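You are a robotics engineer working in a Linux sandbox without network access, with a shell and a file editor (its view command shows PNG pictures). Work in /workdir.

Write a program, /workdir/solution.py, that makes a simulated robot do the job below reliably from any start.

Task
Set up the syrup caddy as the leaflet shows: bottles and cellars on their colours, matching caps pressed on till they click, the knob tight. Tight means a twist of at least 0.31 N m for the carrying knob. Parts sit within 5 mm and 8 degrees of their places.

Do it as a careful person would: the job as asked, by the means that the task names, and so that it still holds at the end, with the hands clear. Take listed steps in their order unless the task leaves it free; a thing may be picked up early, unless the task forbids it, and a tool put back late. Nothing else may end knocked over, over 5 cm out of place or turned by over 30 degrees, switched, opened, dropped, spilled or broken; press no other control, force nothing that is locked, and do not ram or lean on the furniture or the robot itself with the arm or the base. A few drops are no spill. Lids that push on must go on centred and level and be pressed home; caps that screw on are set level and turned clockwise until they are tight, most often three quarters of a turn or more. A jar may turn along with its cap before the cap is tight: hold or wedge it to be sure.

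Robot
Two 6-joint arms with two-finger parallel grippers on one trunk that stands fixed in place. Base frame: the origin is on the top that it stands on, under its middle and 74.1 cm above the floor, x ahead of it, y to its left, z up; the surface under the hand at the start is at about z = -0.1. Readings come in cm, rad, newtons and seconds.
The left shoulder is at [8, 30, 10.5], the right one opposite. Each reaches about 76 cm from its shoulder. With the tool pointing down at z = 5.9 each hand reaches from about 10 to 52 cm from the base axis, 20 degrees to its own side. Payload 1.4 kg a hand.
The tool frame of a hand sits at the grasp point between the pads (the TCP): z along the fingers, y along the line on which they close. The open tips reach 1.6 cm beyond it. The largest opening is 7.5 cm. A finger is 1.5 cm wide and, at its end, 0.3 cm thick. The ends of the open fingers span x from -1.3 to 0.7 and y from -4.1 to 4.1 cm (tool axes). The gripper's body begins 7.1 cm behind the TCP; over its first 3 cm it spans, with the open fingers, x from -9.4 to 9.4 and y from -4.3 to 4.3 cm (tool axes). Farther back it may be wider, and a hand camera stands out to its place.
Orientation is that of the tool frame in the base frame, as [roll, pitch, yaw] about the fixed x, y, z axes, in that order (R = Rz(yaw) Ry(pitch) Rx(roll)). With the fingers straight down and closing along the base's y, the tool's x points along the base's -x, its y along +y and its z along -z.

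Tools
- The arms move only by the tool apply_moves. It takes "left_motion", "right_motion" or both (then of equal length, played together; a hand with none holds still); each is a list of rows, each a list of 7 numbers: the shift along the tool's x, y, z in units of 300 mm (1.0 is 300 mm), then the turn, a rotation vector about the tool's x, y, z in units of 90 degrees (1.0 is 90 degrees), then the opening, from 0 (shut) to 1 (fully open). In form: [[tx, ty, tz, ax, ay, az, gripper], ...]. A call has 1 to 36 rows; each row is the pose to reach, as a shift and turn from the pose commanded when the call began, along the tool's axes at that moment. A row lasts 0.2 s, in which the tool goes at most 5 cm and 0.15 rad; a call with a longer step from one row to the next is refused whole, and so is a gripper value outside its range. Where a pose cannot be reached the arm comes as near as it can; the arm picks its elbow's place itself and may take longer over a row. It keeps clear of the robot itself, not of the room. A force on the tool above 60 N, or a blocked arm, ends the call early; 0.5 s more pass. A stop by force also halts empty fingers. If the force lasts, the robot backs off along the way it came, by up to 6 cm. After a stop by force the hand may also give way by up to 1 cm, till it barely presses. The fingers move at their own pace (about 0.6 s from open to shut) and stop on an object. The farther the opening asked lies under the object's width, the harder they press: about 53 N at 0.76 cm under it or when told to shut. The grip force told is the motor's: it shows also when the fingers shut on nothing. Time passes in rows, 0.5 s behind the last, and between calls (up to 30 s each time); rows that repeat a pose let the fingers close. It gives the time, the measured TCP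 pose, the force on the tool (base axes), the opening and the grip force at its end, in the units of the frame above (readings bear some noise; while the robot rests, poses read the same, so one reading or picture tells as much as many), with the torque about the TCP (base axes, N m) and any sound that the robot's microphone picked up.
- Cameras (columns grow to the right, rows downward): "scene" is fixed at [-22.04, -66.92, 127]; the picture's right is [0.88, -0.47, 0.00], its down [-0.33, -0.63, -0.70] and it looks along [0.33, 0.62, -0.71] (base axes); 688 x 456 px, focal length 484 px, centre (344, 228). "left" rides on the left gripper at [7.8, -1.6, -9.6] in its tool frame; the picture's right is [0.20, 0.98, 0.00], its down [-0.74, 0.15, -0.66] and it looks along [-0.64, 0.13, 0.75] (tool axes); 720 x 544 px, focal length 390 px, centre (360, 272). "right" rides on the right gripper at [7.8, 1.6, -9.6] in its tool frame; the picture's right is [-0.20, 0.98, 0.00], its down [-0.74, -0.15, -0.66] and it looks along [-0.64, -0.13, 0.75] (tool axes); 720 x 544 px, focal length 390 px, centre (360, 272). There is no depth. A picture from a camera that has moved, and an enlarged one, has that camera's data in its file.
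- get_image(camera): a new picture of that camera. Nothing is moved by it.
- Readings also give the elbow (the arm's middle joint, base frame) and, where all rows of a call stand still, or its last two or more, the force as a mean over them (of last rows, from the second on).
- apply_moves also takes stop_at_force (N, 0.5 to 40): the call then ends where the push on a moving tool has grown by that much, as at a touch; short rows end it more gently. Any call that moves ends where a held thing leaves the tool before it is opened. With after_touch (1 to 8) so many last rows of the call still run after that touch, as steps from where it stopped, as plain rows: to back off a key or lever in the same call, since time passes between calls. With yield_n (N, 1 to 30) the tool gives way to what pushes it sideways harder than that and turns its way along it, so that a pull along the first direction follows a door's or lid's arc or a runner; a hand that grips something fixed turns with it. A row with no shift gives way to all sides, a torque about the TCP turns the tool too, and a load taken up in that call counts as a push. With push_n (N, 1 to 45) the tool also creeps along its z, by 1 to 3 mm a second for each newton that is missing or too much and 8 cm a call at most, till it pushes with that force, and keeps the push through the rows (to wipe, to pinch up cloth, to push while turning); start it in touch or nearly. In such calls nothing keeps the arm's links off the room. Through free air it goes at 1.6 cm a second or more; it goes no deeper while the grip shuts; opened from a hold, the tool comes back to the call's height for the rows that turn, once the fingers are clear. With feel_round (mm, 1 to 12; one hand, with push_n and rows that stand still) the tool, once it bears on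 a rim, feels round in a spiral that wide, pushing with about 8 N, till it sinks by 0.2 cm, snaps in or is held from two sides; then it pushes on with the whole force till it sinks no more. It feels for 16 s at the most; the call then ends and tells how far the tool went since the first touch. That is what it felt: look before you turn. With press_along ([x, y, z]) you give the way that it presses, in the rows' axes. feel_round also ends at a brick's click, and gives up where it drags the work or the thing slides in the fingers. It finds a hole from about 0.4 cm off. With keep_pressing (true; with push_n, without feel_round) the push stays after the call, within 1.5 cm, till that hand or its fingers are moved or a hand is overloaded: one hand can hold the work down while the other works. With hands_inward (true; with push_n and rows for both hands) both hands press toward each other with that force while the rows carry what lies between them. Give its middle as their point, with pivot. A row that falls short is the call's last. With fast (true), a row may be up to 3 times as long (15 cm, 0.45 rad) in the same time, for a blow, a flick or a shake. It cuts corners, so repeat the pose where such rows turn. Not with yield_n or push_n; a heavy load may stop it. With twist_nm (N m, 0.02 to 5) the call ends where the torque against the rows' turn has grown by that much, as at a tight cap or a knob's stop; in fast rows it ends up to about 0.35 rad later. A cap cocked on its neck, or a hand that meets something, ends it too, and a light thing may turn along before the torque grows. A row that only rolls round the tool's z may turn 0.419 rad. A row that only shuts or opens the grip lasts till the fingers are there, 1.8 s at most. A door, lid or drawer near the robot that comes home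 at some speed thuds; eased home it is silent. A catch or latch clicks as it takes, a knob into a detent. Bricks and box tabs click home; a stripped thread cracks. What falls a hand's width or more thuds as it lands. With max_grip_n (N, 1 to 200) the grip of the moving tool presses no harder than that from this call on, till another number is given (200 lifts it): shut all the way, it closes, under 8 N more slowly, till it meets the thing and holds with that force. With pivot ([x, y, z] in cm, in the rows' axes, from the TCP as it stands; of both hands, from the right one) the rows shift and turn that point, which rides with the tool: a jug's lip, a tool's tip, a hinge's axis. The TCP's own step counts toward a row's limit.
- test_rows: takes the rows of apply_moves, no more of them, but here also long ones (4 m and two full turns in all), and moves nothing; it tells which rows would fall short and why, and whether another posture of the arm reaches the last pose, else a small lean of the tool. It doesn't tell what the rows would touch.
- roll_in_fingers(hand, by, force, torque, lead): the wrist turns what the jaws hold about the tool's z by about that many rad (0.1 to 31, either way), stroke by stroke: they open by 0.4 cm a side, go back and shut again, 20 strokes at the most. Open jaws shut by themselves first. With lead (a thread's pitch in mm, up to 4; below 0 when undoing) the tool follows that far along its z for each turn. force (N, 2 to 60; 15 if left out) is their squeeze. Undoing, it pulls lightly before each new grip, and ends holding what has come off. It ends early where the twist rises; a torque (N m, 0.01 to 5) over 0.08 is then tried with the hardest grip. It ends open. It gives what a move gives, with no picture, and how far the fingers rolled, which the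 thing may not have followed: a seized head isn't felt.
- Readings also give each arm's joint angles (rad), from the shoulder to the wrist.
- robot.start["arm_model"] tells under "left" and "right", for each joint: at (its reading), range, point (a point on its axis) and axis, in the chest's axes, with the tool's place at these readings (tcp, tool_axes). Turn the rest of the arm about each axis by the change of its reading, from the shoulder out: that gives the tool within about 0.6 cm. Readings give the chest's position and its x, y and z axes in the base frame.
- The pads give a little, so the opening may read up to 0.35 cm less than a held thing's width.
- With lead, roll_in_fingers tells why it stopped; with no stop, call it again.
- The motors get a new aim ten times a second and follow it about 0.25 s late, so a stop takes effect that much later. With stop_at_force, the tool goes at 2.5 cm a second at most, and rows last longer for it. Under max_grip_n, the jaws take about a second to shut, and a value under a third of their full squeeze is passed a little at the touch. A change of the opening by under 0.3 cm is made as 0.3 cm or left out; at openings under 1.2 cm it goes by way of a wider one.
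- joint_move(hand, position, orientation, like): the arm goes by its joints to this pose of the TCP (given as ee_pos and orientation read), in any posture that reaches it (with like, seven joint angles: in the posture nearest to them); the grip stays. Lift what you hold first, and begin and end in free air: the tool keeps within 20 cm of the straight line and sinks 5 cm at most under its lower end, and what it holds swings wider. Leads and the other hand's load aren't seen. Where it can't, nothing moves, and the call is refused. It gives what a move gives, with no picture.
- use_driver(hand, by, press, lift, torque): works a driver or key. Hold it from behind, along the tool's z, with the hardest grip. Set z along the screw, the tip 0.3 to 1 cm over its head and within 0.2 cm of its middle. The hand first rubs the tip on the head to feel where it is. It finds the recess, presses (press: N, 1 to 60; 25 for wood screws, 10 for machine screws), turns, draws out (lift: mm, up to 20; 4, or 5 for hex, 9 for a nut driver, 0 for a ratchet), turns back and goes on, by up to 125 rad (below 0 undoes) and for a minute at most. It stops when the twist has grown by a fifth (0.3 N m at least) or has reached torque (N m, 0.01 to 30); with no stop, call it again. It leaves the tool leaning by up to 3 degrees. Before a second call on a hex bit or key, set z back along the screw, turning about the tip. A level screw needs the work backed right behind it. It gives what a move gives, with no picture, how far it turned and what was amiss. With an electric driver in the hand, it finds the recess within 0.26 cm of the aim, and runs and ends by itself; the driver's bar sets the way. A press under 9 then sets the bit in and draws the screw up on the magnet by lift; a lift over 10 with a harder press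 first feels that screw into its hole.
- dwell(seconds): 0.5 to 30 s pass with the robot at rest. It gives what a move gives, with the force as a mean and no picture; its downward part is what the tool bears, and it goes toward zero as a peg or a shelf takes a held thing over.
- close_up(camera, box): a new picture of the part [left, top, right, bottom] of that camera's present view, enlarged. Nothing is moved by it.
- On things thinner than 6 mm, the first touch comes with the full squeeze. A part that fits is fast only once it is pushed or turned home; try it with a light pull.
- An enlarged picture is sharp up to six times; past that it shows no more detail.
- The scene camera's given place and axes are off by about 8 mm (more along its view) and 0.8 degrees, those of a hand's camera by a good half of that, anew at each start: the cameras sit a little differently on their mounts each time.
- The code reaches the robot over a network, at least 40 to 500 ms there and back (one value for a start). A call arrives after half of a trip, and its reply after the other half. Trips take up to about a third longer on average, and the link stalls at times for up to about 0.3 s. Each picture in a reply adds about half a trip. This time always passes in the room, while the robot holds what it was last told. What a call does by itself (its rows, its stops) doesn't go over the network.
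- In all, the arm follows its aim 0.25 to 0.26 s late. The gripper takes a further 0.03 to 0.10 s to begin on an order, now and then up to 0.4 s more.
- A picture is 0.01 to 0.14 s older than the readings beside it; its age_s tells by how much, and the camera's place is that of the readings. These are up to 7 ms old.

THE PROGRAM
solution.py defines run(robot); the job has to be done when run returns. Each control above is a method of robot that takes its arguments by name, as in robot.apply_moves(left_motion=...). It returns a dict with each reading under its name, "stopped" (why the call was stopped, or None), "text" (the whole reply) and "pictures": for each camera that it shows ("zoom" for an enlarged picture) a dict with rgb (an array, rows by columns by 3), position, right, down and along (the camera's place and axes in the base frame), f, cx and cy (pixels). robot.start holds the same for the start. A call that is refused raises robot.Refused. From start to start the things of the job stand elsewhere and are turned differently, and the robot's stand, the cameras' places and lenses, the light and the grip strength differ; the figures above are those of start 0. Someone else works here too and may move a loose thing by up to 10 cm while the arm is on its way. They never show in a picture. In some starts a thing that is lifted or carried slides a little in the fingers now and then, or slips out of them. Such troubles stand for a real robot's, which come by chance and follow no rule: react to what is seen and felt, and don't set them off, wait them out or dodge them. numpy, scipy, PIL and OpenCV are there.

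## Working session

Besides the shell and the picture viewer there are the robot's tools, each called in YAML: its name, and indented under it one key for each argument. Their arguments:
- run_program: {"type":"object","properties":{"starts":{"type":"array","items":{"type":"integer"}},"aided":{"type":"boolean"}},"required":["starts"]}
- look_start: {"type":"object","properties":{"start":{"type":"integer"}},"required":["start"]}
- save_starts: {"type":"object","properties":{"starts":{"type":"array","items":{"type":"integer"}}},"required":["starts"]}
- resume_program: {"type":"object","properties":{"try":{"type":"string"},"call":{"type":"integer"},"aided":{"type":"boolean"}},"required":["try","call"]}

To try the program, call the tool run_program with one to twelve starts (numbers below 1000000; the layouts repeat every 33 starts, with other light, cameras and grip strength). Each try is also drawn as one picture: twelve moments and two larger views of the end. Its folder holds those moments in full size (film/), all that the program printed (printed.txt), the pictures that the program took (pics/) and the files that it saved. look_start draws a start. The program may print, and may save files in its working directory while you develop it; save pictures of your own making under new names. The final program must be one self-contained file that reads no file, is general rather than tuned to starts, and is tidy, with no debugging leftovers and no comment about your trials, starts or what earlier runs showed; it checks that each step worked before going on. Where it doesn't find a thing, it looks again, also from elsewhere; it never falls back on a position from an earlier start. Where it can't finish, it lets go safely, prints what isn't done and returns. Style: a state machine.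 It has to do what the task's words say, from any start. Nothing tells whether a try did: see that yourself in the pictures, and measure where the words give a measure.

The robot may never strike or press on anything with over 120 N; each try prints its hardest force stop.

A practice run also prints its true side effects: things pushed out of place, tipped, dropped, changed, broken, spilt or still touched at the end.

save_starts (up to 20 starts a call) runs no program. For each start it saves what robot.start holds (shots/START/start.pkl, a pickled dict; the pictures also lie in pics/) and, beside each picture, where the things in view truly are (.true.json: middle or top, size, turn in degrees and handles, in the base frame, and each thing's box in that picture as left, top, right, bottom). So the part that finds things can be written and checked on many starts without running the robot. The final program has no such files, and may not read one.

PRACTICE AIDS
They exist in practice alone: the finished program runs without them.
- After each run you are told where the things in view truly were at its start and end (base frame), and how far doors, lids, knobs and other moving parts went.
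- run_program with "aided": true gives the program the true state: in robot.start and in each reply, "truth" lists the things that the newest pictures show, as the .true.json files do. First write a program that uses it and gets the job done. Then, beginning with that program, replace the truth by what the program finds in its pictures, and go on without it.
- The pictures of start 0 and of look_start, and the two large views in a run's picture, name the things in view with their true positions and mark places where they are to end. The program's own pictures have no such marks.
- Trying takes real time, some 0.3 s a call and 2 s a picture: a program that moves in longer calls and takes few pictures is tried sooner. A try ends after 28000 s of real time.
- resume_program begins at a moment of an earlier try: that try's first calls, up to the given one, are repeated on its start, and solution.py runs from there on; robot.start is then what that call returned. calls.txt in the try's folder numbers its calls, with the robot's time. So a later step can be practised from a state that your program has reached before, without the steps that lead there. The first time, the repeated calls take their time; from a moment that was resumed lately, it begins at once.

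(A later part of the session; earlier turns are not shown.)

```bash
cd /workdir/dev; cat p3_calib.py p4_scene.py
```

```text
from p2_vision import *  # DEV


# ------------------------------------------------------------- calibration

class ArmModel:
    """Where an arm's tool and camera truly are for given motor readings; z = 0 is the table top."""

    # Joint offsets, camera mount, arm base, sag per N m and play: what to expect, and how surely.
    USUAL = np.r_[np.zeros(14), 0.2, np.r_[0, -0.8, 0, 0.05, 0.11, 0.22, 1.1, -0.08, 0, 0, 0, -0.04, -0.03] * DEG]
    DOUBT = np.r_[np.r_[0.5, 0.4, 0.8, 2.5, 1.5, 3.0] * DEG, [0.6] * 3, [0.45 * DEG] * 3, [0.7] * 3, [0.45 * DEG] * 3,
                  np.r_[0.03, 0.05, 0.12, 0.35, [0.03] * 6] * DEG]

    def __init__(self, start, hand):
        self.chain = Chain(start, hand)
        self.mount = inverse(read_pose(start, hand)) @ camera_pose(start["pictures"][hand])
        self.errors = self.USUAL.copy()

    def load(self, q):
        """The torques (N m) that the arm's own weight puts on its joints."""
        frames = self.chain.frames(q)
        at = [frame[..., :3, 3] for frame in frames]
        centres = [(at[k] + at[k + 1]) / 2 for k in range(3)] + [at[3], apply(frames[4], (-3.6, 0, -9))]
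        torque = np.zeros(np.shape(q))
        for k, axis in enumerate((1, 1, 1, 0)):
            for mass, centre in zip((1.5, 1.0, 0.47, 0.4, 0.6)[k:], centres[k:]):
                torque[..., k + 1] += (np.cross(centre - at[k], -0.0981 * mass * UP) * frames[k][..., :3, axis]).sum(-1)
        return torque

    def bend(self, q, lag, errors):
        """How far the joints truly are from their readings."""
        sag = np.zeros(errors.shape[:-1] + (6,))
        sag[..., 1:5] = errors[..., 18:22]
        return errors[..., :6] + sag * self.load(q) + errors[..., 22:28] * np.tanh(lag / 0.002)

    def base(self, errors):
        return shift(*self.chain.foot) @ from_vector(errors[..., 12:18]) @ shift(*-self.chain.foot)

    def frames(self, q, lag=0.0):
        base = self.base(self.errors)
        return [base @ frame for frame in self.chain.frames(q + self.bend(q, lag, self.errors))]

    def tool(self, q, lag=0.0):
        return self.frames(q, lag)[-1]

    def eye(self):
        """The camera in the tool frame."""
        return self.mount @ from_vector(self.errors[6:12])

    def joints_for(self, T):
        """The readings at which the tool is truly at T."""
        true = self.chain.solve(inverse(self.base(self.errors)) @ T)
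        return true - self.bend(true - self.errors[:6], 0.0, self.errors)

    def room(self, q):
        return np.minimum(self.chain.room(q), self.chain.room(q + self.errors[:6]))

    def cameras(self, q, lag):
        """The camera's poses at these readings, and how they move with each of the errors."""
        errors = self.errors + np.vstack([np.zeros(28), 1e-5 * np.eye(28)])
        q, lag = q[:, None], lag[:, None]
        poses = (self.base(errors) @ self.chain.forward(q + self.bend(q, lag, errors))
                 @ self.mount @ from_vector(errors[:, 6:12]))
        return poses[:, 0], small_vector(inverse(poses[:, :1]) @ poses[:, 1:]).swapaxes(1, 2) / 1e-5


class Landmark:
    """The place of a thing for as long as it rests."""

    def __init__(self, pose, covariance):
        self.pose, self.expected, self.covariance = pose, pose, covariance


class Shot:
    """A hand camera's picture, with the arm's readings and the landmarks found in it."""

    def __init__(self, picture, model, aim, opening):
        self.view, self.model, self.opening = View(picture), model, round(opening, 1)
        self.q = model.chain.solve(camera_pose(picture) @ inverse(model.mount))
        self.lag = aim - self.q
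        self.sightings = {}
        self.slip = np.eye(4)   # how the camera stood off the calibration in this one picture

    def camera(self):
        return self.model.tool(self.q, self.lag) @ self.model.eye()

    def own_hand(self):
        return hand_shape(self.opening), inverse(self.model.eye()), 0.2

    def correction(self):
        """Takes true poses near this view to those that the calibration will report there."""
        return self.camera() @ inverse(self.camera() @ self.slip)


class Calibration:
    """Adjusts both arms' errors and the landmarks to all that the hand cameras have seen."""

    VIEW_NOISE = spread(0.04, 0.08)
    SHAPE_NOISE = spread(0.015, 0.1)

    def __init__(self, start):
        self.models = {hand: ArmModel(start, hand) for hand in HANDS}
        self.shots = []
        self.adjust(robust=False)

    def soften(self, fit):
        """A fit's evidence, less the part that flaws of the shape could account for."""
        slope = fit.rows[:, :6]
        return np.linalg.solve(np.linalg.cholesky(np.eye(6) + slope @ self.SHAPE_NOISE @ slope.T), fit.rows)

    def add(self, shot, fits):
        """fits maps landmarks to their fits in the shot."""
        if fits and not shot.sightings:
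            self.shots.append(shot)
        shot.sightings.update({mark: [inverse(fit.pose), self.soften(fit), 1.0] for mark, fit in fits.items()})
        for k in range(3 if fits else 0):
            self.adjust(robust=k > 1)

    def doubt(self, shot, mark):
        """The covariance of a landmark's pose as this shot should show it."""
        cameras, motions = shot.model.cameras(shot.q[None], shot.lag[None])
        by_camera = -adjoint(inverse(mark.pose) @ cameras[0])
        slope = np.zeros((6, len(self.covariance)))
        slope[:, self.columns[shot.model]] = by_camera @ motions[0]
        rest = by_camera @ self.VIEW_NOISE @ by_camera.T
        if mark in self.columns:
            slope[:, self.columns[mark]] = np.eye(6)
        else:
            rest = rest + mark.covariance
        return slope @ self.covariance @ slope.T + rest

    def surprise(self, fit, pose, covariance):
        """How unlikely (chi squared) a fit is for a thing that was expected at the pose."""
        rows = self.soften(fit)
        off = rows[:, :6] @ to_vector(inverse(fit.pose) @ pose) + rows[:, 6]
        return off @ np.linalg.solve(np.eye(6) + rows[:, :6] @ covariance @ rows[:, :6].T, off)

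    def adjust(self, robust):
        marks = list(dict.fromkeys(mark for shot in self.shots for mark in shot.sightings))
        self.columns = {model: np.arange(28) + 28 * k for k, model in enumerate(self.models.values())}
        self.columns.update({mark: np.arange(6) + 56 + 6 * k for k, mark in enumerate(marks)})
        size = 56 + 6 * len(marks)
        normal, gradient, slips = np.zeros((size, size)), np.zeros(size), []
        for mark in marks:
            cols, sureness = self.columns[mark], np.linalg.inv(mark.covariance)
            normal[np.ix_(cols, cols)] = sureness
            gradient[cols] = sureness @ to_vector(inverse(mark.expected) @ mark.pose)
        for model in self.models.values():
            own, shots = self.columns[model], [shot for shot in self.shots if shot.model is model]
            normal[own, own] = model.DOUBT ** -2
            gradient[own] = (model.errors - model.USUAL) / model.DOUBT ** 2
            if not shots:
                continue
            cameras, motions = model.cameras(np.array([s.q for s in shots]), np.array([s.lag for s in shots]))
            for shot, camera, motion in zip(shots, cameras, motions):
                by_camera, by_marks, miss = self.linearise(camera, shot.sightings, robust)
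                system = np.c_[by_camera @ motion, by_marks, miss]
                weighted = np.linalg.solve(np.eye(len(miss)) + by_camera @ self.VIEW_NOISE @ by_camera.T, system)
                cols = np.concatenate([own] + [self.columns[mark] for mark in shot.sightings])
                normal[np.ix_(cols, cols)] += system[:, :-1].T @ weighted[:, :-1]
                gradient[cols] += system[:, :-1].T @ weighted[:, -1]
                slips.append((shot, cols, -self.VIEW_NOISE @ by_camera.T @ weighted))
        self.covariance = np.linalg.inv(normal)
        change = -self.covariance @ gradient
        for model in self.models.values():
            model.errors = model.errors + change[self.columns[model]]
        for mark in marks:
            mark.pose = mark.pose @ from_vector(change[self.columns[mark]])
        for shot, cols, slip in slips:
            shot.slip = from_vector(slip @ np.r_[change[cols], 1])

    def linearise(self, camera, sightings, robust):
        count = 6 * len(sightings)
        by_camera, by_marks, miss = np.zeros((count, 6)), np.zeros((count, count)), np.zeros(count)
        unturn = inverse(camera)
        for k, (mark, sighting) in enumerate(sightings.items()):
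            unfit, rows, _ = sighting
            pose = unturn @ mark.pose
            off = rows[:, :6] @ small_vector(unfit @ pose) + rows[:, 6]
            slope = -rows[:, :6] @ adjoint(inverse(pose))
            if robust:
                misfit = off @ np.linalg.solve(np.eye(6) + slope @ self.VIEW_NOISE @ slope.T, off)
                sighting[2] = (1 + misfit / 15) ** -0.5
            part = slice(6 * k, 6 * k + 6)
            by_camera[part], by_marks[part, part], miss[part] = (sighting[2] * x for x in (slope, rows[:, :6], off))
        return by_camera, by_marks, miss
from p3_calib import *  # DEV


# --------------------------------------------------------------- the scene

class Thing:
    """One part of the caddy. Its landmark is None while it is held or not found."""

    def __init__(self, name, shape, rest=TRAY_FLOOR, unevenness=(0.03, 0.15)):
        self.name, self.shape, self.rest, self.unevenness = name, shape, rest, unevenness
        self.rim = TRAY_RIMS[not name.endswith(("cap", "bottle", "cellar"))]
        self.mark, self.held = None, False
        self.last_seen = None                       # where it was when it got lost
        self.placed, self.fastened = False, False   # on the caddy; screwed tight or clicked home there

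    @property
    def pose(self):
        return self.mark.pose

    def rests_at(self, pose, shifted, turned, unevenness=None):
        """From now on it is expected at the pose, give or take so many cm and degrees on the level."""
        height, lean = unevenness or self.unevenness
        self.mark, self.held = Landmark(pose, spread((shifted, shifted, height), (lean, lean, turned))), False

    def lose(self, pose):
        self.mark, self.held, self.placed, self.last_seen = None, False, False, pose


def make_things():
    """The caddy's base, its plate and the other parts, the easiest to tell apart first."""
    return ([Thing("caddy", caddy_shape(), BASE_HEIGHT, (0.02, 0.05)),
             Thing("guide plate", plate_shape(), TRAY_RIBS, (0.25, 2.0))]
            + [Thing(colour + " cap", cap_shape(colour)) for colour in PAINT]
            + [Thing(colour + " bottle", bottle_shape(colour)) for colour in PAINT]
            + [Thing("knob", knob_shape()), Thing("sign", sign_shape(), unevenness=(0.05, 2.0)),
               Thing("short spacer", spacer_shape(SHORT_SPACER)), Thing("long spacer", spacer_shape(LONG_SPACER)),
               Thing("black cellar", cellar_shape()), Thing("white cellar", cellar_shape())])


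class Chart:
    """What several shots show on level planes over the table."""

    STEP, CORNER, SIZE = 0.17, np.array([8.0, -66.0]), (330, 750)

    def __init__(self, shots):
        self.shots, self.maps = [(shot, shot.view.free(shot.own_hand())) for shot in shots], {}
        self.xy = np.moveaxis(np.indices(self.SIZE), 0, -1) * self.STEP + self.CORNER

    def blur(self, image, cm):
        return cv2.GaussianBlur(image, (0, 0), cm / self.STEP)

    def ring_response(self, image, r):
        """How well the image's edges run round each point at this radius."""
        dy, dx = np.gradient(self.blur(image, 0.7 * self.STEP), axis=(0, 1))
        power = (dx * dx + dy * dy).sum(-1) + (1.5 + 0.007 * image.sum(-1)) ** 2
        offset = np.arange(-int(r / self.STEP) - 2, int(r / self.STEP) + 3)
        place = offset[None] + 1j * offset[:, None]
        ring = np.exp(-(np.abs(place) - r / self.STEP) ** 2 / 0.8)
        ring = ring / ring.sum() * np.exp(2j * np.angle(place))
        return (cv2.filter2D((dx * dx - dy * dy).sum(-1) / power, -1, ring.real)
                + cv2.filter2D(2 * (dx * dy).sum(-1) / power, -1, ring.imag))

    def response(self, image, paint, r):
        if paint in PAINT:
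            return has_paint(image, paint).astype(np.float32)
        if paint:
            grey = image.mean(-1)
            return np.clip(3 * (grey - self.blur(grey, 0.6)) / (grey + 30), 0, 1)
        return self.ring_response(image, r)

    def clue_map(self, clue):
        if clue not in self.maps:
            paint, r, z = clue
            total, weights = np.zeros((2,) + self.SIZE, np.float32)
            for shot, free in self.shots:
                camera = shot.camera()
                xy = self.xy + r * unit(camera[:2, 3] - self.xy) if paint and r else self.xy
                unturn = inverse(camera)
                points = xy @ unturn[:3, :2].T + unturn[:3, 2] * z + unturn[:3, 3]
                uv = shot.view.project(points).astype(np.float32)
                pixel = (points * points).sum(-1) / (shot.view.f * max(camera[2, 3] - z, 1.0))
                weight = cv2.remap(free, uv, None, cv2.INTER_LINEAR) * np.minimum(0.15 / pixel, 1) ** 2
                if weight.max() < 0.1:
                    continue
                part = ndimage.find_objects((weight > 0.03).astype(int))[0]
                image = shot.view.sample(uv[part])
                if min(image.shape[:2]) > 8:
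                    total[part] += weight[part] * cv2.dilate(self.response(image, paint, r), np.ones((3, 3)))
                    weights[part] += weight[part]
            mean = total / (weights + 0.15)
            if paint:
                mean = self.blur(mean ** 2, 0.2) - self.blur(mean ** 2, 2.0) if r else self.blur(mean ** 2, 0.7)
            self.maps[clue] = mean
        return self.maps[clue]

    def candidates(self, clues, symmetry, z, taken=(), count=8):
        """The most likely poses of a thing with these clues that stands at this height, outside the taken circles."""
        best, heading = np.full(self.SIZE, -1.0, np.float32), np.zeros(self.SIZE)
        for yaw in np.arange(0, max(symmetry, 0.01), 3 * DEG):
            score = 0
            for (paint, r, height), at in clues:
                row, column = apply(turn(2, yaw), at)[:2] / self.STEP
                score += cv2.warpAffine(self.clue_map((paint, r, round(z + height, 2))),
                                        np.array([[1, 0, -column], [0, 1, -row]]), self.SIZE[::-1])
            heading[score > best], best = yaw, np.maximum(best, score)
        poses = []
        for centre, radius in taken:
            best[np.linalg.norm(self.xy - centre, axis=-1) < radius] = -1
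        for _ in range(count):
            k = np.unravel_index(best.argmax(), self.SIZE)
            if best[k] > 0.12 * len(clues):
                poses.append(shift(*self.xy[k], z) @ turn(2, heading[k]))
            best[np.linalg.norm(self.xy - self.xy[k], axis=-1) < 1.5] = -1
        return poses


class Scene:
    """The things on the table, kept up to date from the shots."""

    GOOD = 0.55     # the share of a shape's edges that has to show

    def __init__(self, start):
        self.calibration = Calibration(start)
        things = make_things()
        self.things = {thing.name: thing for thing in things}
        self.caddy, self.plate = things[:2]
        self.caddy.placed, self.caddy.rim = True, None
        self.adrift = False     # the caddy, with all on it, is not where it was

    def resting(self):
        return [thing for thing in self.things.values() if thing.mark]

    def missing(self):
        return [thing for thing in self.things.values() if not thing.mark and not thing.held]

    def assembly(self):
        return [thing for thing in self.resting() if thing.placed]

    def blockers(self, shot, skip=None, extra=()):
        unturn = inverse(shot.camera())
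        return [shot.own_hand(), *extra] + [(thing.shape, unturn @ thing.pose, 0.12)
                                            for thing in self.resting() if thing is not skip]

    def unhidden(self, eye, points):
        """Which points are not behind any thing; points within a thing count as its own."""
        clear = np.ones(len(points), bool)
        for thing in self.resting():
            local = apply(inverse(thing.pose), np.vstack([points, eye]))
            clear &= ~thing.shape.hides(local[-1], local[:-1], 0.0) | (thing.shape.distance(local[:-1]) < 0.05)
        return clear

    def match(self, shot, thing, pose, covariance, reach, extra=(), rise=0.0):
        """Fit a thing near a pose (in the table's frame); None if too little of it can show there."""
        view, shape = shot.view, thing.shape
        pose = inverse(shot.camera()) @ pose
        distance = np.linalg.norm(apply(pose, shape.middle))
        if distance > 55 or not view.inside(view.project(apply(pose, shape.corners))).any():
            return None
        blockers = self.blockers(shot, thing, extra)
        if len(view.outline(shape, pose, blockers)) < 30:
            return None
        step = max(2.0 * distance / view.f, reach / 8)
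        yaw = min(3 * np.sqrt(covariance[5, 5]), 0.2) if shape.symmetry else 0
        offsets = grid(step, reach, reach, rise, yaw=yaw, lever=shape.high[0])
        fit = view.locate(shape, pose, blockers, covariance, offsets, step)
        return fit if fit.seen >= 25 else None

    def observe(self, shot, things=None, extra=()):
        """Find known things in a shot and learn from them; gives the fits of those that should show."""
        fits, accepted = {}, {}
        for thing in self.resting() if things is None else things:
            doubt = self.calibration.doubt(shot, thing.mark)
            reach = np.clip(2.5 * np.sqrt(doubt[0, 0] + doubt[1, 1]) + 0.2, 0.35, 1.5)
            fit = self.match(shot, thing, thing.pose, doubt + spread((0.15, 0.15, 0.02), 0.15), reach, extra)
            if fit is None:
                continue
            fits[thing] = fit
            if fit.quality > self.GOOD:
                expected = inverse(shot.camera()) @ thing.pose
                moved = np.linalg.norm((inverse(expected) @ fit.pose)[:2, 3]) > 0.2
                if moved and self.calibration.surprise(fit, expected, doubt) > 30:
                    trace("renewed", thing.name, (inverse(expected) @ fit.pose)[:3, 3], fit.quality)  # DEV
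                    if fit.quality < 0.7 or fit.seen < 50:
                        continue
                    thing.rests_at(thing.pose, 0.5, 3)
                accepted[thing.mark] = fit
        self.calibration.add(shot, accepted)
        return fits

    def review(self, fits, wanted=None):
        """Give up the places of things that should show in a shot and do not; True if all is as it was."""
        lost = [thing for thing, fit in fits.items() if not thing.placed
                and (fit.quality < 0.45 if thing is wanted else fit.quality < 0.3 and fit.seen > 60)]
        for thing in lost:
            thing.lose(thing.pose)
        members = [fit for thing, fit in fits.items() if thing.placed]
        seen = sum(fit.seen for fit in members)
        self.adrift |= seen > 120 and sum(fit.seen * fit.quality for fit in members) < 0.4 * seen
        trace("review", [(t.name, f.seen, round(float(f.quality), 2)) for t, f in fits.items() if f.quality < 0.6], seen, seen and sum(fit.seen * fit.quality for fit in members) / seen)  # DEV
        return not self.adrift and not lost

    def support(self, thing, pose, shots):
        """How well the shots bear out that the thing is at about this pose, and the pose they give."""
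        height, lean = thing.unevenness
        covariance = spread((0.5, 0.5, height + 0.15), (lean + 0.5, lean + 0.5, 3))
        fits = [(shot, self.match(shot, thing, pose, covariance, 0.6)) for shot in shots]
        fits = [(shot.camera() @ fit.pose, fit) for shot, fit in fits if fit]
        weights = np.array([fit.seen * fit.quality ** 3 for _, fit in fits])
        if weights.sum() < 1:
            return 0.0, pose
        mean = weights @ np.array([to_vector(inverse(pose) @ place) for place, _ in fits]) / weights.sum()
        score = weights.sum() / (sum(fit.seen * fit.quality ** 2 for _, fit in fits) + 10)
        return score, pose @ from_vector(mean)

    def find(self, thing, chart):
        """Search the chart for a thing; gives its pose or None."""
        taken = [(other.pose[:2, 3], other.shape.high[1] + min(thing.shape.high[1], 1.0))
                 for other in self.resting() if other is not thing and not (other.placed and thing.placed)]
        shots = [shot for shot, _ in chart.shots]
        results = [(0.0, None, 0.0)]
        for z in dict.fromkeys([thing.rest] if thing.last_seen is None else [thing.rest, TRAY_FLOOR, 0.0]):
            for pose in chart.candidates(thing.shape.clues, thing.shape.symmetry, z, taken):
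                if results[-1][0] < 0.72:
                    results.append((*self.support(thing, pose, shots), z))
        trace("find", thing.name, [(round(float(r[0]), 2), r[1][:2, 3].round(1).tolist()) for r in results[1:]])  # DEV
        score, pose, z = max(results, key=lambda result: result[0])
        return upright(pose, z) if score > self.GOOD else None

    def sight_caddy(self, shot):
        """Find the bare caddy in one shot, however poorly the arm is known, and learn from it."""
        caddy, view, camera = self.caddy, shot.view, shot.camera()
        best = Fit(None)
        for pose in Chart([shot]).candidates(caddy.shape.clues, 2 * np.pi, BASE_HEIGHT, count=3):
            fit = Fit(inverse(camera) @ pose)
            for reach in (22, 12, 5):
                fit = view.fit(caddy.shape, fit.pose, [shot.own_hand()], spread(3, 8), reach=reach)
            best = fit if fit.seen >= 100 and fit.quality > best.quality else best
        trace("sight caddy", best.quality, best.seen)  # DEV
        if best.quality < 0.65 or lean_of(camera @ best.pose) > 15 * DEG:
            return False
        if not caddy.mark or self.calibration.surprise(best, inverse(camera) @ caddy.pose,
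                                                       self.calibration.doubt(shot, caddy.mark)) > 30:
            trace("new caddy mark", (camera @ best.pose)[:3, 3])  # DEV
            caddy.rests_at(upright(camera @ best.pose, BASE_HEIGHT), 5, 15)
        self.calibration.add(shot, {caddy.mark: best})
        return True

    def find_assembly(self, shots):
        """Search the shots for the caddy with all that is on it."""
        members, old = self.assembly(), self.caddy.pose
        offsets = [inverse(old) @ thing.pose for thing in members]
        clues = [((paint, r, round(z + offset[2, 3], 1)), apply(offset, at))
                 for thing, offset in zip(members, offsets) for (paint, r, z), at in thing.shape.clues]
        anchor = self.plate if self.plate.placed else self.caddy
        best = self.GOOD, old
        for pose in Chart(shots).candidates(clues, 2 * np.pi, BASE_HEIGHT, count=3):
            self.unsettle(motion=pose @ inverse(self.caddy.pose))
            for _ in range(2):
                place = self.support(anchor, anchor.pose, shots)[1] @ inverse(anchor.pose) @ self.caddy.pose
                self.unsettle(motion=upright(place, BASE_HEIGHT) @ inverse(self.caddy.pose))
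            scores = [self.support(thing, thing.pose, shots)[0] for thing in (anchor, self.caddy, members[-1])]
            trace("assembly", self.caddy.pose[:2, 3], yaw_of(self.caddy.pose) / DEG, scores, true_of("caddy"))  # DEV
            best = max(best, (np.mean(scores), self.caddy.pose), key=lambda result: result[0])
        self.unsettle(0.4, 3.0, best[1] @ inverse(self.caddy.pose))
        self.adrift = best[1] is old
        for shot in [] if self.adrift else shots:
            self.observe(shot, members)

    def find_load(self, shot, thing, pose):
        """Fit a held thing that was at this pose in the tool frame; it may have slid or swung between the pads."""
        view, expected = shot.view, inverse(shot.model.eye()) @ pose
        firm = self.match(shot, thing, shot.camera() @ expected, spread(0.1, (0.7, 0.7, 1.5)), 0.4)
        if firm is None:
            return None
        pad = inverse(pose) @ shift(*PAD)
        loose = adjoint(pad) @ spread((0.6, 0.1, 0.8), (0.7, 8.0, 1.5)) @ adjoint(pad).T
        offsets = pad @ grid(0.15, x=1.2, z=1.5, pitch=16 * DEG, lever=thing.shape.reach) @ inverse(pad)
        slid = view.locate(thing.shape, expected, self.blockers(shot), loose, offsets, 0.15)
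        trace("in hand", *[(f.seen, round(float(f.quality), 2), to_vector(inverse(expected @ pad) @ f.pose @ pad) / np.r_[1, 1, 1, DEG, DEG, DEG]) for f in (firm, slid)], true_of(thing.name))  # DEV
        return slid if slid.seen > 0.6 * firm.seen and slid.quality > max(firm.quality + 0.08, self.GOOD) else firm

    def brightness(self, thing, shots):
        """How light the near side of a cellar looks."""
        levels = []
        for shot in shots:
            camera = shot.camera()
            bearing = np.arctan2(*(camera[:2, 3] - thing.pose[:2, 3])[::-1])
            side = [(1.55 * np.cos(bearing + a), 1.55 * np.sin(bearing + a), z)
                    for a in (-0.6, -0.3, 0, 0.3, 0.6) for z in (1.5, 2.5, 3.5, 4.5)]
            points = apply(inverse(camera), thing.pose[:3, 3] + side)
            points = points[shot.view.visible(points, self.blockers(shot, thing))]
            if len(points):
                levels.extend(shot.view.sample(shot.view.project(points)[None])[0].mean(1))
        return np.median(levels) if levels else np.nan

    def search_table(self, things, shots):
        """Search the shots for things that are not known, and learn from those that are found."""
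        chart, found = Chart(shots), []
        for thing in things:
            pose = self.find(thing, chart)
            if pose is not None:
                thing.rests_at(pose, 0.4, 3, None if thing.last_seen is None else (0.3, 2.0))
                found.append(thing)
        dark, light = self.things["black cellar"], self.things["white cellar"]
        if (dark in found or light in found) and all(cellar.mark and not cellar.placed for cellar in (dark, light)):
            if self.brightness(dark, shots) > self.brightness(light, shots):
                dark.mark, light.mark = light.mark, dark.mark
            trace("cellars", [self.brightness(t, shots) for t in (dark, light) if t.mark])  # DEV
        for shot in shots:
            self.observe(shot, found)

    def unsettle(self, shifted=0.15, turned=1.0, motion=np.eye(4)):
        """The caddy was touched: it and all on it may have moved a little, or by this motion."""
        for thing in self.assembly():
            thing.rests_at(motion @ thing.pose, shifted, turned, None if thing is self.caddy else (0.05, 0.5))
```

```bash
cd /workdir/dev; cat p5_arm.py p6_plan.py
```

```text
from p4_scene import *  # DEV


# ---------------------------------------------------------------- the arms

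class Trouble(Exception):
    """A step did not work; the job looks at the table again and goes on from what it finds."""


class Arm:
    """Moves one arm by its joint angles, and knows what it holds."""

    ROW_UNITS = np.r_[[30.0] * 3, [np.pi / 2] * 3]
    STIFFNESS = np.array([80.0, 80.0, 80.0, 10.0, 10.0, 10.0])  # N m per rad
    SIDESTEP = np.array([0.6, 0, 0, 0, 0.8, 0.8]) * DEG         # takes up the friction of the level joints

    def __init__(self, robot, hand, model):
        self.robot, self.hand, self.model, self.chain = robot, hand, model, model.chain
        self.reply = robot.start
        self.aim = self.joints()
        self.opening = FULL_OPENING
        self.load, self.load_pose = None, None      # the thing in the fingers, and its pose in the tool frame
        self.news = ""                              # all that the robot has told since the last part was taken

    def joints(self):
        return self.chain.solve(read_pose(self.reply, self.hand))

    def lag(self):
        return self.aim - self.joints()

    def tool(self):
        return self.model.tool(self.joints(), self.lag())

    def width(self):
        return self.reply[self.hand + "_gripper_width"]

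    def force(self):
        return np.array(self.reply[self.hand + "_force"])

    def twist(self):
        """The torque (N m) with which a clockwise turn about the vertical is resisted."""
        return self.reply[self.hand + "_ft_torque"][2]

    def shoot(self):
        picture = self.robot.get_image(camera=self.hand)["pictures"][self.hand]
        keep(self, picture)  # DEV
        return Shot(picture, self.model, self.aim, self.width())

    def play(self, path, **options):
        """Command these joint angles, a row each; False if the robot ended the motion early."""
        path = np.clip(path, self.chain.low + 0.003, self.chain.high - 0.003)
        while len(path):
            moves = to_vector(inverse(self.chain.forward(self.aim)) @ self.chain.forward(path[:36]))
            count = np.argmax(np.r_[np.linalg.norm(moves[:, 3:], axis=1) > 2.7, True])
            rows = np.c_[moves[:count] / self.ROW_UNITS, np.full(count, self.opening / FULL_OPENING)]
            self.reply = self.robot.apply_moves(**{self.hand + "_motion": rows.tolist()}, **options)
            heard(self)  # DEV
            self.news += self.reply["text"]
            if self.reply["stopped"]:
                self.aim = self.joints()
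                return False
            self.aim, path = path[count - 1], path[count:]
        return True

    def rows(self, nodes, pace):
        """Rows from the present aim through the nodes, at most pace cm a row, easing in and out."""
        nodes = np.vstack([self.aim, nodes])
        at = np.linspace(0, len(nodes) - 1, 8 * len(nodes) - 7)
        dense = np.array([np.interp(at, np.arange(len(nodes)), joint) for joint in nodes.T]).T
        poses = self.chain.forward(dense)
        moves = to_vector(inverse(poses[:-1]) @ poses[1:])
        length = np.maximum(np.linalg.norm(moves[:, :3], axis=1), 30 * np.linalg.norm(moves[:, 3:], axis=1)) + 1e-6
        gone = np.cumsum(length) - length / 2
        pace = np.minimum(np.repeat(np.broadcast_to(pace, len(nodes) - 1), 8), 4.0)
        rows = np.r_[0, np.cumsum(length / np.minimum(pace, np.sqrt(0.1 + 2 * np.minimum(gone, length.sum() - gone))))]
        ticks = np.linspace(0, rows[-1], int(rows[-1]) + 2)[1:]
        return np.array([np.interp(ticks, rows, joint) for joint in dense.T]).T

    def move(self, nodes, pace):
        if not self.play(self.rows(nodes, pace)):
            raise Trouble(self.reply["stopped"])

    def line(self, T, start, end):
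        """The joint angles along a vertical line, from so far above T to so far above it."""
        return self.model.joints_for(shift(z=np.linspace(start, end, int(abs(end - start)) + 2)) @ T)

    def pressing(self, path, force):
        """The aims at which the soft joints follow the path while the pads press straight down with this force."""
        nudged = np.asarray(path)[:, None] + np.vstack([np.zeros(6), 1e-4 * np.eye(6)])
        metres = apply(self.chain.forward(nudged), PAD)[..., 2] / 100
        return path - force * (metres[:, 1:] - metres[:, :1]) / 1e-4 / self.STIFFNESS

    def rise(self, height, pace=1.5):
        """Go straight up from the present aim, as far as the joints allow."""
        path = self.line(self.model.tool(self.aim), 0, height)
        path = path + self.aim - path[0]
        allowed = np.cumprod(self.chain.room(path[1:]) > min(0.005, self.chain.room(self.aim))).sum()
        self.move(path[:allowed + 1], pace)

    def restate_aim(self):
        """After a stop the robot's aim is not known exactly: give it anew, in free air."""
        q = np.clip(self.joints(), self.chain.low + 0.03, self.chain.high - 0.03)
        T = self.chain.forward(q)
        self.reply = self.robot.joint_move(hand=self.hand, position=T[:3, 3].tolist(),
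                                           orientation=Rotation.from_matrix(T[:3, :3]).as_euler("xyz").tolist(),
                                           like=self.reply[self.hand + "_joint angles"])
        heard(self)  # DEV
        self.aim = q

    def miss(self, T, point):
        return apply(self.tool(), point) - apply(T, point)

    def settle(self, T, point, tolerance, tries=5):
        """Come down to T, always the same way, till the point on the tool is where it should be on the level."""
        path = self.line(T, 0.7, 0)
        lag = np.clip(self.lag(), -0.1, 0.1)
        for k in range(tries):
            miss = self.miss(T, point)
            trace("   settle", miss, self.lag() / DEG)  # DEV
            if np.hypot(*miss[:2]) < tolerance and abs(miss[2]) < 0.2:
                break
            lag = lag + (self.lag() - lag) / max(k, 1) * (k > 0)
            self.move(np.vstack([path[0] + self.SIDESTEP, path[-1]]) + lag, (0.7, 0.3))

    def open(self, opening):
        self.opening, self.load = min(opening, FULL_OPENING), None
        self.play([self.aim])

    def shut(self, force):
        self.opening = 0.0
        self.play([self.aim] * 3, max_grip_n=force)
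from p5_arm import *  # DEV


# ---------------------------------------------------------------- planning

class Step:
    """One part of the leaflet: its seat in the frame of the part that takes it, and how it gets there."""

    def __init__(self, name, mate, seat, gates, play, grips, slide=0.0, finish=None):
        self.name, self.mate, self.seat = name, mate, shift(*seat)
        # The heights over the seat at which it meets its mate, and at which it has only so much play.
        self.mouth, self.gate, self.play = gates[0] - seat[2], gates[-1] - seat[2], play
        self.grips = grips      # height and width of each way to hold it, and the side if that matters
        self.slide = slide      # how far it may slide down the post by itself
        self.finish = finish    # how it is fastened on its seat: "screw" or "press"


POST = (POST_TOP, POST_SHOULDER)
SYRUPS = ("green", "blue", "red", "yellow")
STEPS = [
    Step("short spacer", "caddy", (0, 0, 0), POST, 0.06, [(1.6, 2.6), (2.1, 2.6)], slide=7.0),
    Step("guide plate", "caddy", (0, 0, SHORT_SPACER), POST, 0.04, [(2.0, 2.6)], slide=4.0),
    *[Step(colour + " cellar", "guide plate", (*SPOTS[colour], -SHORT_SPACER), [PLATE_THICKNESS], 0.12,
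           [(4.9, 3.0), (6.6, 2.7)]) for colour in ("black", "white")],
    Step("long spacer", "caddy", (0, 0, SHORT_SPACER + PLATE_HUB), POST, 0.06, [(4.5, 2.6)], slide=2.0),
    Step("knob", "caddy", (0, 0, KNOB_SEAT), [POST_TOP], 0.06, [(2.7, 3.6)], finish="screw"),
    *[Step(colour + " bottle", "guide plate", (*SPOTS[colour], -SHORT_SPACER), [PLATE_THICKNESS], 0.1,
           [(6.0, 4.6), (9.1, 2.9)]) for colour in SYRUPS],
    *[Step(colour + " cap", colour + " bottle", (0, 0, CAP_SEAT), [BOTTLE_HEIGHT], 0.08,
           [(1.2, 3.8), (1.6, 3.8)], finish="press") for colour in SYRUPS],
    Step("sign", "caddy", (0, SLOT_Y, 0), [SLOT_TOP], 0.08, [(6.2, 0.4, 0), (6.9, 0.4, 0), (6.2, 6.0, 90)]),
]

HOVER = 1.0         # how far over its first gate a part is lined up
SLACK = 1.5         # how much wider than a part the fingers open
STROKE = 60 * DEG   # how far the knob is turned with one grip


def grip_pose(height, yaw, tilt):
    """The tool in the frame of an upright thing that it holds at this height."""
    return shift(z=height) @ hand_turn(yaw, tilt) @ shift(*-PAD)


class Grasp:
    """How an arm takes a part and sets it in: the tool's poses in the part's frame and in its seat's."""

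    def __init__(self, score, arm=None, width=None, taking=None, setting=None, clear=None, slide=None):
        self.score, self.arm, self.width, self.taking, self.setting = score, arm, width, taking, setting
        self.clear = clear      # the rise that takes the open fingers clear of the part
        self.slide = slide      # the height over the seat at which the fingers have to let go
        self.relay = None       # where the part is to be set down on the way, for another grasp


class Planner:
    """Finds postures and paths that keep clear of the things, the other arm and what stands round them."""

    FAR = 4.0       # clearances beyond this are all alike
    STANDS = np.array([(0, 0, 2, 7), (6, 30, 2, 7), (6, -30, 2, 7), (6, 30, 10, 6), (6, -30, 10, 6)])

    def __init__(self, scene, arms, start):
        self.scene, self.arms = scene, arms
        self.random = np.random.default_rng(0)
        self.views = {arm: View(start["pictures"][arm.hand]) for arm in arms}
        # Until the table is surveyed the hands stay high and near: planes, with the allowed side positive.
        self.walls = np.array([(0, 0, 1, -16.5), (-1, 0, 0, 42), (0, -1, 0, 46), (0, 1, 0, 48)], float)
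        self.footprints = collections.defaultdict(list)     # where things have stood, by the rim of their tray
        self.trays, self.bare = [], []                      # the trays' outlines; spots where the table is bare

    def fence(self):
        """Keep to the room over the things: the leaflet stands behind them, and anything may lie beside them."""
        for thing in self.scene.resting():
            strayed = not thing.placed and thing.pose[2, 3] < TRAY_FLOOR / 2
            rim = None if thing.placed or strayed else thing.rim
            self.footprints[rim].extend(apply(thing.pose, thing.shape.corners)[:, :2])
            self.bare += [thing.pose[:2, 3]] * int(strayed)
        everything = np.vstack(list(self.footprints.values()))
        behind = [np.r_[-x, -y, 0.36, 2.5 - offset] / 1.06 for x, y, offset in ConvexHull(everything).equations if x > 0.8]
        self.walls = np.array(behind + [(0, -1, 0, max(46, everything[:, 1].max() + 14)),
                                        (0, 1, 0, max(48, 16 - everything[:, 1].min()))])
        self.trays = [(ConvexHull(points).equations, rim) for rim, points in self.footprints.items() if rim]

    def off_trays(self, points):
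        """How far the points lie outside the things of each tray."""
        return [(points[:, :2] @ edges[:, :2].T + edges[:, 2]).max(1) for edges, _ in self.trays]

    def ground(self, points):
        """How high the ground may be: a tray's floor among its things, its rim round them, cloths farther out."""
        heights = [np.interp(away, (0.1, 0.7, 5, 12), (TRAY_FLOOR, rim, rim, 5))
                   for away, (_, rim) in zip(self.off_trays(points), self.trays)]
        heights += [np.interp(np.linalg.norm(points[:, :2] - spot, axis=1), (4, 12), (0, 5)) for spot in self.bare]
        return np.min(heights, 0) if heights else 0.0

    def links(self, frames):
        """Spheres along the arm's links, the upper arm's first."""
        at = [frame[..., None, :3, 3] for frame in frames[:4]]
        return np.concatenate([at[k] + np.linspace(1 / n, 1, n)[:, None] * (at[k + 1] - at[k])
                               for k, n in enumerate((5, 6, 2))], -2)

    def hand(self, arm, opening):
        """Spheres (x, y, z, radius) that cover the hand with its motor and camera, in the tool frame."""
        camera = apply(arm.model.mount, (0, 0, -1.1))
        skin = hand_shape(round(opening, 1)).skin()
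        return np.vstack([np.linspace((-4.4, 0, -10, 2.9), (-4.4, 0, -17.5, 2.9), 4), np.r_[camera, 1.9],
                          np.linspace((-1.5, 0, -12, 1), np.r_[camera, 1], 6), np.c_[skin, np.zeros(len(skin))]])

    def spheres(self, arm, q):
        """A few large spheres round a whole arm."""
        frames = arm.model.frames(q)
        hand = np.array([(-4.4, 0, -7.5, 7.5), (-1, 0, -1.5, 5.5), (3, 0, -11, 3.5), (8.6, 0, -10.5, 3.7)])
        links = self.links(frames)
        return np.vstack([np.c_[links, np.full(len(links), 4.5)], np.c_[apply(frames[4], hand[:, :3]), hand[:, 3]]])

    def clearance(self, arm, q, opening=None, ignore=()):
        """The least gap round the arm at each of these joint angles; with an opening given, the hand is empty."""
        local = self.hand(arm, max(arm.width(), arm.opening) if opening is None else opening)
        if arm.load and opening is None:
            skin = apply(arm.load_pose, arm.load.shape.skin())
            local = np.vstack([local, np.c_[skin, np.zeros(len(skin))]])
        frames = arm.model.frames(np.reshape(q, (-1, 6)))
        points = np.concatenate([apply(frames[4], local[:, :3]), self.links(frames)[:, 5:]], 1)
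        radii = np.r_[local[:, 3], np.full(8, 3.8)]
        gaps = np.minimum(((points @ self.walls[:, :3].T + self.walls[:, 3]).min(-1) - radii).min(1), self.FAR)
        low, high = (points - radii[:, None]).min(1) - self.FAR, (points + radii[:, None]).max(1) + self.FAR

        def narrow(lowest, highest, distance):
            poses = np.flatnonzero(((low < highest) & (high > lowest)).all(1))
            reach = (radii + self.FAR)[:, None]
            pose, point = np.nonzero(((points[poses] < highest + reach) & (points[poses] > lowest - reach)).all(-1))
            if len(pose):
                np.minimum.at(gaps, poses[pose], distance(points[poses[pose], point]) - radii[point])

        narrow(np.full(3, -99), np.array([99, 99, 3]), lambda p: p[:, 2] - self.ground(p) + 0.6)
        others = [self.spheres(other, other.aim) + (0, 0, 0, 2) for other in self.arms
                  if other is not arm and other not in ignore]
        for *centre, radius in np.vstack([self.STANDS] + others):
            narrow(np.subtract(centre, radius), np.add(centre, radius),
                   lambda p: np.linalg.norm(p - centre, axis=1) - radius)
        for thing in self.scene.resting():
            if thing not in ignore:
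                corners = apply(thing.pose, thing.shape.corners)
                narrow(corners.min(0), corners.max(0), lambda p: thing.shape.distance(apply(inverse(thing.pose), p)))
        for thing in self.scene.missing() + (self.scene.assembly() if self.scene.adrift else []):
            pose = thing.pose if thing.mark else thing.last_seen
            if pose is not None:
                radius, top = 10 + thing.shape.high[0], thing.shape.high[2] + (pose[2, 3] if thing.mark else 1.5)
                narrow(pose[:3, 3] - radius, pose[:3, 3] + radius + top * UP,
                       lambda p: np.maximum(np.linalg.norm(p[:, :2] - pose[:2, 3], axis=1) - radius, p[:, 2] - top))
        return gaps.reshape(np.shape(q)[:-1])

    def route(self, arm, goal):
        """Joint angles from the arm's aim to the goal, and the clearance at each; None if there is no way."""
        nodes, checked = np.array([arm.aim, goal]), {}
        ends = self.clearance(arm, nodes)
        ends = np.minimum(0.8 * ends, ends - 0.1)

        def free(path, gaps, berth):
            away = np.linalg.norm((path[:, None] - nodes[:2]) * JOINT_LEVERS, axis=-1)
            return (gaps >= np.minimum((ends + 0.02 * berth ** 2 * away).min(1), berth)).all()

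        vias = np.vstack([arm.line(arm.model.tool(q), 0, 19)[4::4] for q in nodes])
        for count, berth in ((40, 2.0), (160, 2.0), (400, 1.7), (800, 1.4), (900, 1.0)):
            vias = np.clip(vias, arm.chain.low + 0.08, arm.chain.high - 0.08)
            nodes = np.vstack([nodes, vias[self.clearance(arm, vias) > berth]])
            lengths = np.linalg.norm((nodes[:, None] - nodes) * JOINT_LEVERS, axis=-1)
            costs = 3 + lengths + lengths ** 2 * len(nodes) / 2000   # among many nodes, short legs are the safer bet
            for leg, result in checked.items():
                costs[leg] *= free(*result, berth)
            while len(checked) < 15 + count / 3:
                before = dijkstra(costs, indices=0, return_predecessors=True)[1]
                order = [1]
                while before[order[0]] >= 0:
                    order.insert(0, before[order[0]])
                legs = list(zip(order, order[1:]))
                if not legs:
                    break
                leg = max(set(legs) - set(checked), key=lambda leg: lengths[leg], default=None)
                if leg is None:
                    return [np.concatenate(part) for part in zip(*[checked[leg] for leg in legs])]
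                path = np.linspace(*nodes[list(leg)], int(lengths[leg] / 1.5) + 2)[1:]
                checked[leg] = path, self.clearance(arm, path)
                costs[leg] *= free(*checked[leg], berth)
            postures = arm.aim + self.random.uniform(-0.5, 1.5, (count, 1)).clip(0, 1) * (goal - arm.aim)
            nudges = shift(*self.random.normal((0, 0, 6), 6, (count, 3)).T * self.random.uniform(0.3, 1.3, count))
            vias = arm.chain.solve(nudges @ arm.chain.forward(postures)) + self.random.normal(0, 0.04, (count, 6))
        return None

    def try_travel(self, arm, goal):
        route = self.route(arm, goal)
        if route:
            arm.move(route[0], np.clip(1.3 * ndimage.minimum_filter1d(route[1], 3), 1.0, 4.0))
        return bool(route)

    def travel(self, arm, goal):
        if not self.try_travel(arm, goal):
            raise Trouble("there is no free way for the %s arm" % arm.hand)

    def park(self, arm):
        """Draw the arm back and swing it out of the other one's way."""
        outward = np.sign(arm.chain.foot[1]) * np.linspace(80, -20, 11) * DEG
        poses = shift(*arm.chain.foot) @ turn(2, outward) @ shift(19, 0, 23) @ hand_turn(0, 25 * DEG)
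        postures = arm.chain.solve(poses)
        posture = postures[np.minimum(self.clearance(arm, postures), 2.5).argmax()]
        if np.abs(posture - arm.aim).max() > 0.01:
            self.travel(arm, posture)

    def sight(self, arm, cameras, points, distance):
        """How well each camera pose shows each point, as far as the hand leaves the view free."""
        view, local = self.views[arm], apply(inverse(cameras), points)
        free = view.free((hand_shape(round(arm.width(), 1)), inverse(arm.model.eye()), 0.4))
        uv = np.clip(view.project(local), 0, view.size - 1).astype(int)
        shown = free[uv[..., 1], uv[..., 0]] * view.inside(uv, 15)
        away = np.linalg.norm(local, axis=-1)
        steep = (cameras[:, None, 2, 3] - points[:, 2]) / away
        return shown * np.minimum(distance / away, 1) ** 2 * np.clip(steep / 0.7, 0, 1) ** 2

    def look(self, arm, points, weights, distance, earlier=()):
        """Take a shot of as much of the points as can be, from another side than the earlier shots."""
        postures = self.random.uniform((-1.9, -1.2, 0.5, 0.6, -1.0, -1.9), (1.9, 1.0, 2.6, 1.45, 1.0, 1.9), (90000, 6))
        tools = arm.chain.forward(postures + arm.model.errors[:6])
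        within = ((tools[:, :, 3] @ self.walls.T).min(1) > 3.5) & (np.abs(tools[:, 2, 3] - 19) < 11)
        postures, cameras = postures[within], tools[within] @ arm.model.mount
        merit = 1 - 0.0012 * np.linalg.norm((postures - arm.aim) * JOINT_LEVERS, axis=1)
        for shot in earlier:
            apart = (cameras - shot.camera()) ** 2
            merit *= 1 - 0.35 * (np.exp(-apart[:, :, 3].sum(1) / 200) + np.exp(-apart[:, :, :3].sum((1, 2)) / 2))
        some = points[self.random.choice(len(points), 24, p=weights / weights.sum())]
        order = np.argsort(-merit * self.sight(arm, cameras, some, distance).sum(1))[:300]
        order = order[(self.clearance(arm, postures[order]) > 2.2) & (arm.model.room(postures[order]) > 0.03)][:25]
        cameras = arm.model.tool(postures[order]) @ arm.model.eye()
        scores = [merit[k] * (sight * self.scene.unhidden(camera[:3, 3], points)) @ weights
                  for k, camera, sight in zip(order, cameras, self.sight(arm, cameras, points, distance))]
        for k in np.argsort(scores)[::-1][:3]:
            if scores[k] > 0 and self.try_travel(arm, postures[order[k]]):
                return arm.shoot()
        raise Trouble("the %s hand's camera cannot get a view" % arm.hand)

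    def rate(self, arm, poses, heights, opening, thing):
        """How well the open hand can stand at each height over each pose."""
        q = arm.model.joints_for(shift(z=heights) @ poses[..., None, :, :])
        room = arm.model.room(q)
        gaps, usable = np.full(room.shape, -9.0), room.min(-1) > 0.02
        if usable.any():
            gaps[usable] = self.clearance(arm, q[usable], opening, [thing, *self.arms])
        return (np.interp(gaps, (-9, 0.2, 0.3, 0.7, 1.5), (-99, -10, -2, -0.4, 0)) + 3 * np.minimum(room - 0.12, 0)
                - 0.3 * np.abs(q[..., 4]) - 0.04 * np.abs(q[..., 5]))

    def screened(self, arm, poses, point):
        """How much the things on the caddy stand between the hand's camera, at each pose, and a point."""
        cameras = apply(poses, arm.model.mount[:3, 3])[..., None, :]
        sight = point + np.linspace(0.15, 0.8, 8)[:, None] * (cameras - point)
        gaps = [thing.shape.distance(apply(inverse(thing.pose), sight)) for thing in self.scene.assembly()]
        return np.interp(np.min(gaps, (0, -1)), (0, 1.5), (0.8, 0))

    def grasp(self, step, thing, seat):
        """The best way to take a thing and set it on this seat."""
        best = Grasp(-99)
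        tilts = np.arange(-40, 54, 4) * DEG
        awkward = np.interp(tilts / DEG, (-40, -12, -4, 10, 52), (3.0, 1.5, 0.25, 0.0, 0.75))
        symmetry = 2 * np.pi if thing.placed else thing.shape.symmetry
        for (rank, (height, width, *side)), arm in itertools.product(enumerate(step.grips), self.arms):
            if best.score > -0.5 * rank:
                break
            yaws = (side[0] + np.array([0, 180]) if side else np.arange(0, 360, 7.5)) * DEG
            grips = grip_pose(height, yaws, tilts[:, None])
            clear = thing.shape.high[2] - height + 2.0
            heights = np.linspace(0, step.mouth + HOVER, int(step.mouth / 1.5) + 3)
            taking = self.rate(arm, thing.pose @ grips, np.linspace(0, clear, 4), width + SLACK, thing).min(-1)
            if taking.max() < max(best.score, -9):
                continue
            setting = self.rate(arm, seat @ grips, heights, width + SLACK, thing)
            setting = np.minimum.accumulate(setting[..., ::-1], -1)[..., ::-1] - 0.08 * heights
            setting = setting[..., heights <= step.slide]
            slides, setting = heights[setting.argmax(-1)], setting.max(-1)
            if step.finish == "screw":
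                setting = np.min([np.roll(setting, k, 1) for k in range(round(STROKE / yaws[1]) + 1)], 0)
            if step.seat[:2, 3].any() and not thing.placed:
                lined_up = shift(z=heights[-1]) @ seat
                setting -= self.screened(arm, lined_up @ grips, apply(lined_up, thing.shape.middle))
            scores = taking[:, :, None] + setting[:, None, :] - awkward[:, None, None] - 0.5 * rank
            if symmetry:
                scores -= 99 * (np.abs(wrap(yaws[:, None] - yaws, symmetry)) > 0.01)
            t, a, b = np.unravel_index(scores.argmax(), scores.shape)
            if scores[t, a, b] > best.score:
                best = Grasp(scores[t, a, b], arm, width, grips[t, a], grips[t, b], clear, slides[t, b])
                best.note = '%s rank %d score %.2f tilt %d take %.2f set %.2f slide %.1f' % (arm.hand, rank, best.score, round(tilts[t] / DEG), taking[t, a], setting[t, b], slides[t, b])  # DEV
        return best

    def free_spots(self):
        """Places on the bare table in front of the caddy, well away from the trays."""
        x, y = self.scene.caddy.pose[:2, 3]
        points = np.array(list(itertools.product(np.arange(20, max(x, 21), 3), y + np.arange(-4, 5, 4), [0.5])))
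        gaps = np.min([thing.shape.distance(apply(inverse(thing.pose), points)) for thing in self.scene.resting()]
                      + [away - 4 for away in self.off_trays(points)], 0)
        return [shift(*points[k, :2]) for k in np.argsort(np.abs(gaps - 7))[:3] if gaps[k] > 4]

    def plan(self, step, thing):
        """The grasp for a step; where no good one leads straight to the seat, a part that stands goes by a relay."""
        seat = thing.pose if thing.placed else self.scene.things[step.mate].pose @ step.seat
        best, mark = self.grasp(step, thing, seat), thing.mark
        if best.score < -3 and not thing.placed and not thing.shape.symmetry:
            leg = Step(step.name, None, (0, 0, 0), [1.0], 0.0, step.grips)
            for spot in self.free_spots():
                self.bare.append(spot[:2, 3])
                first = self.grasp(leg, thing, spot)
                thing.rests_at(spot, 0.1, 1)
                first.score = min(first.score, self.grasp(step, thing, seat).score) - 1.5
                first.relay, thing.mark = spot, mark
                best = max(best, first, key=lambda grasp: grasp.score)
        if best.score < -7:
            raise Trouble("no hand can take the %s to its place" % thing.name)
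        return best
```

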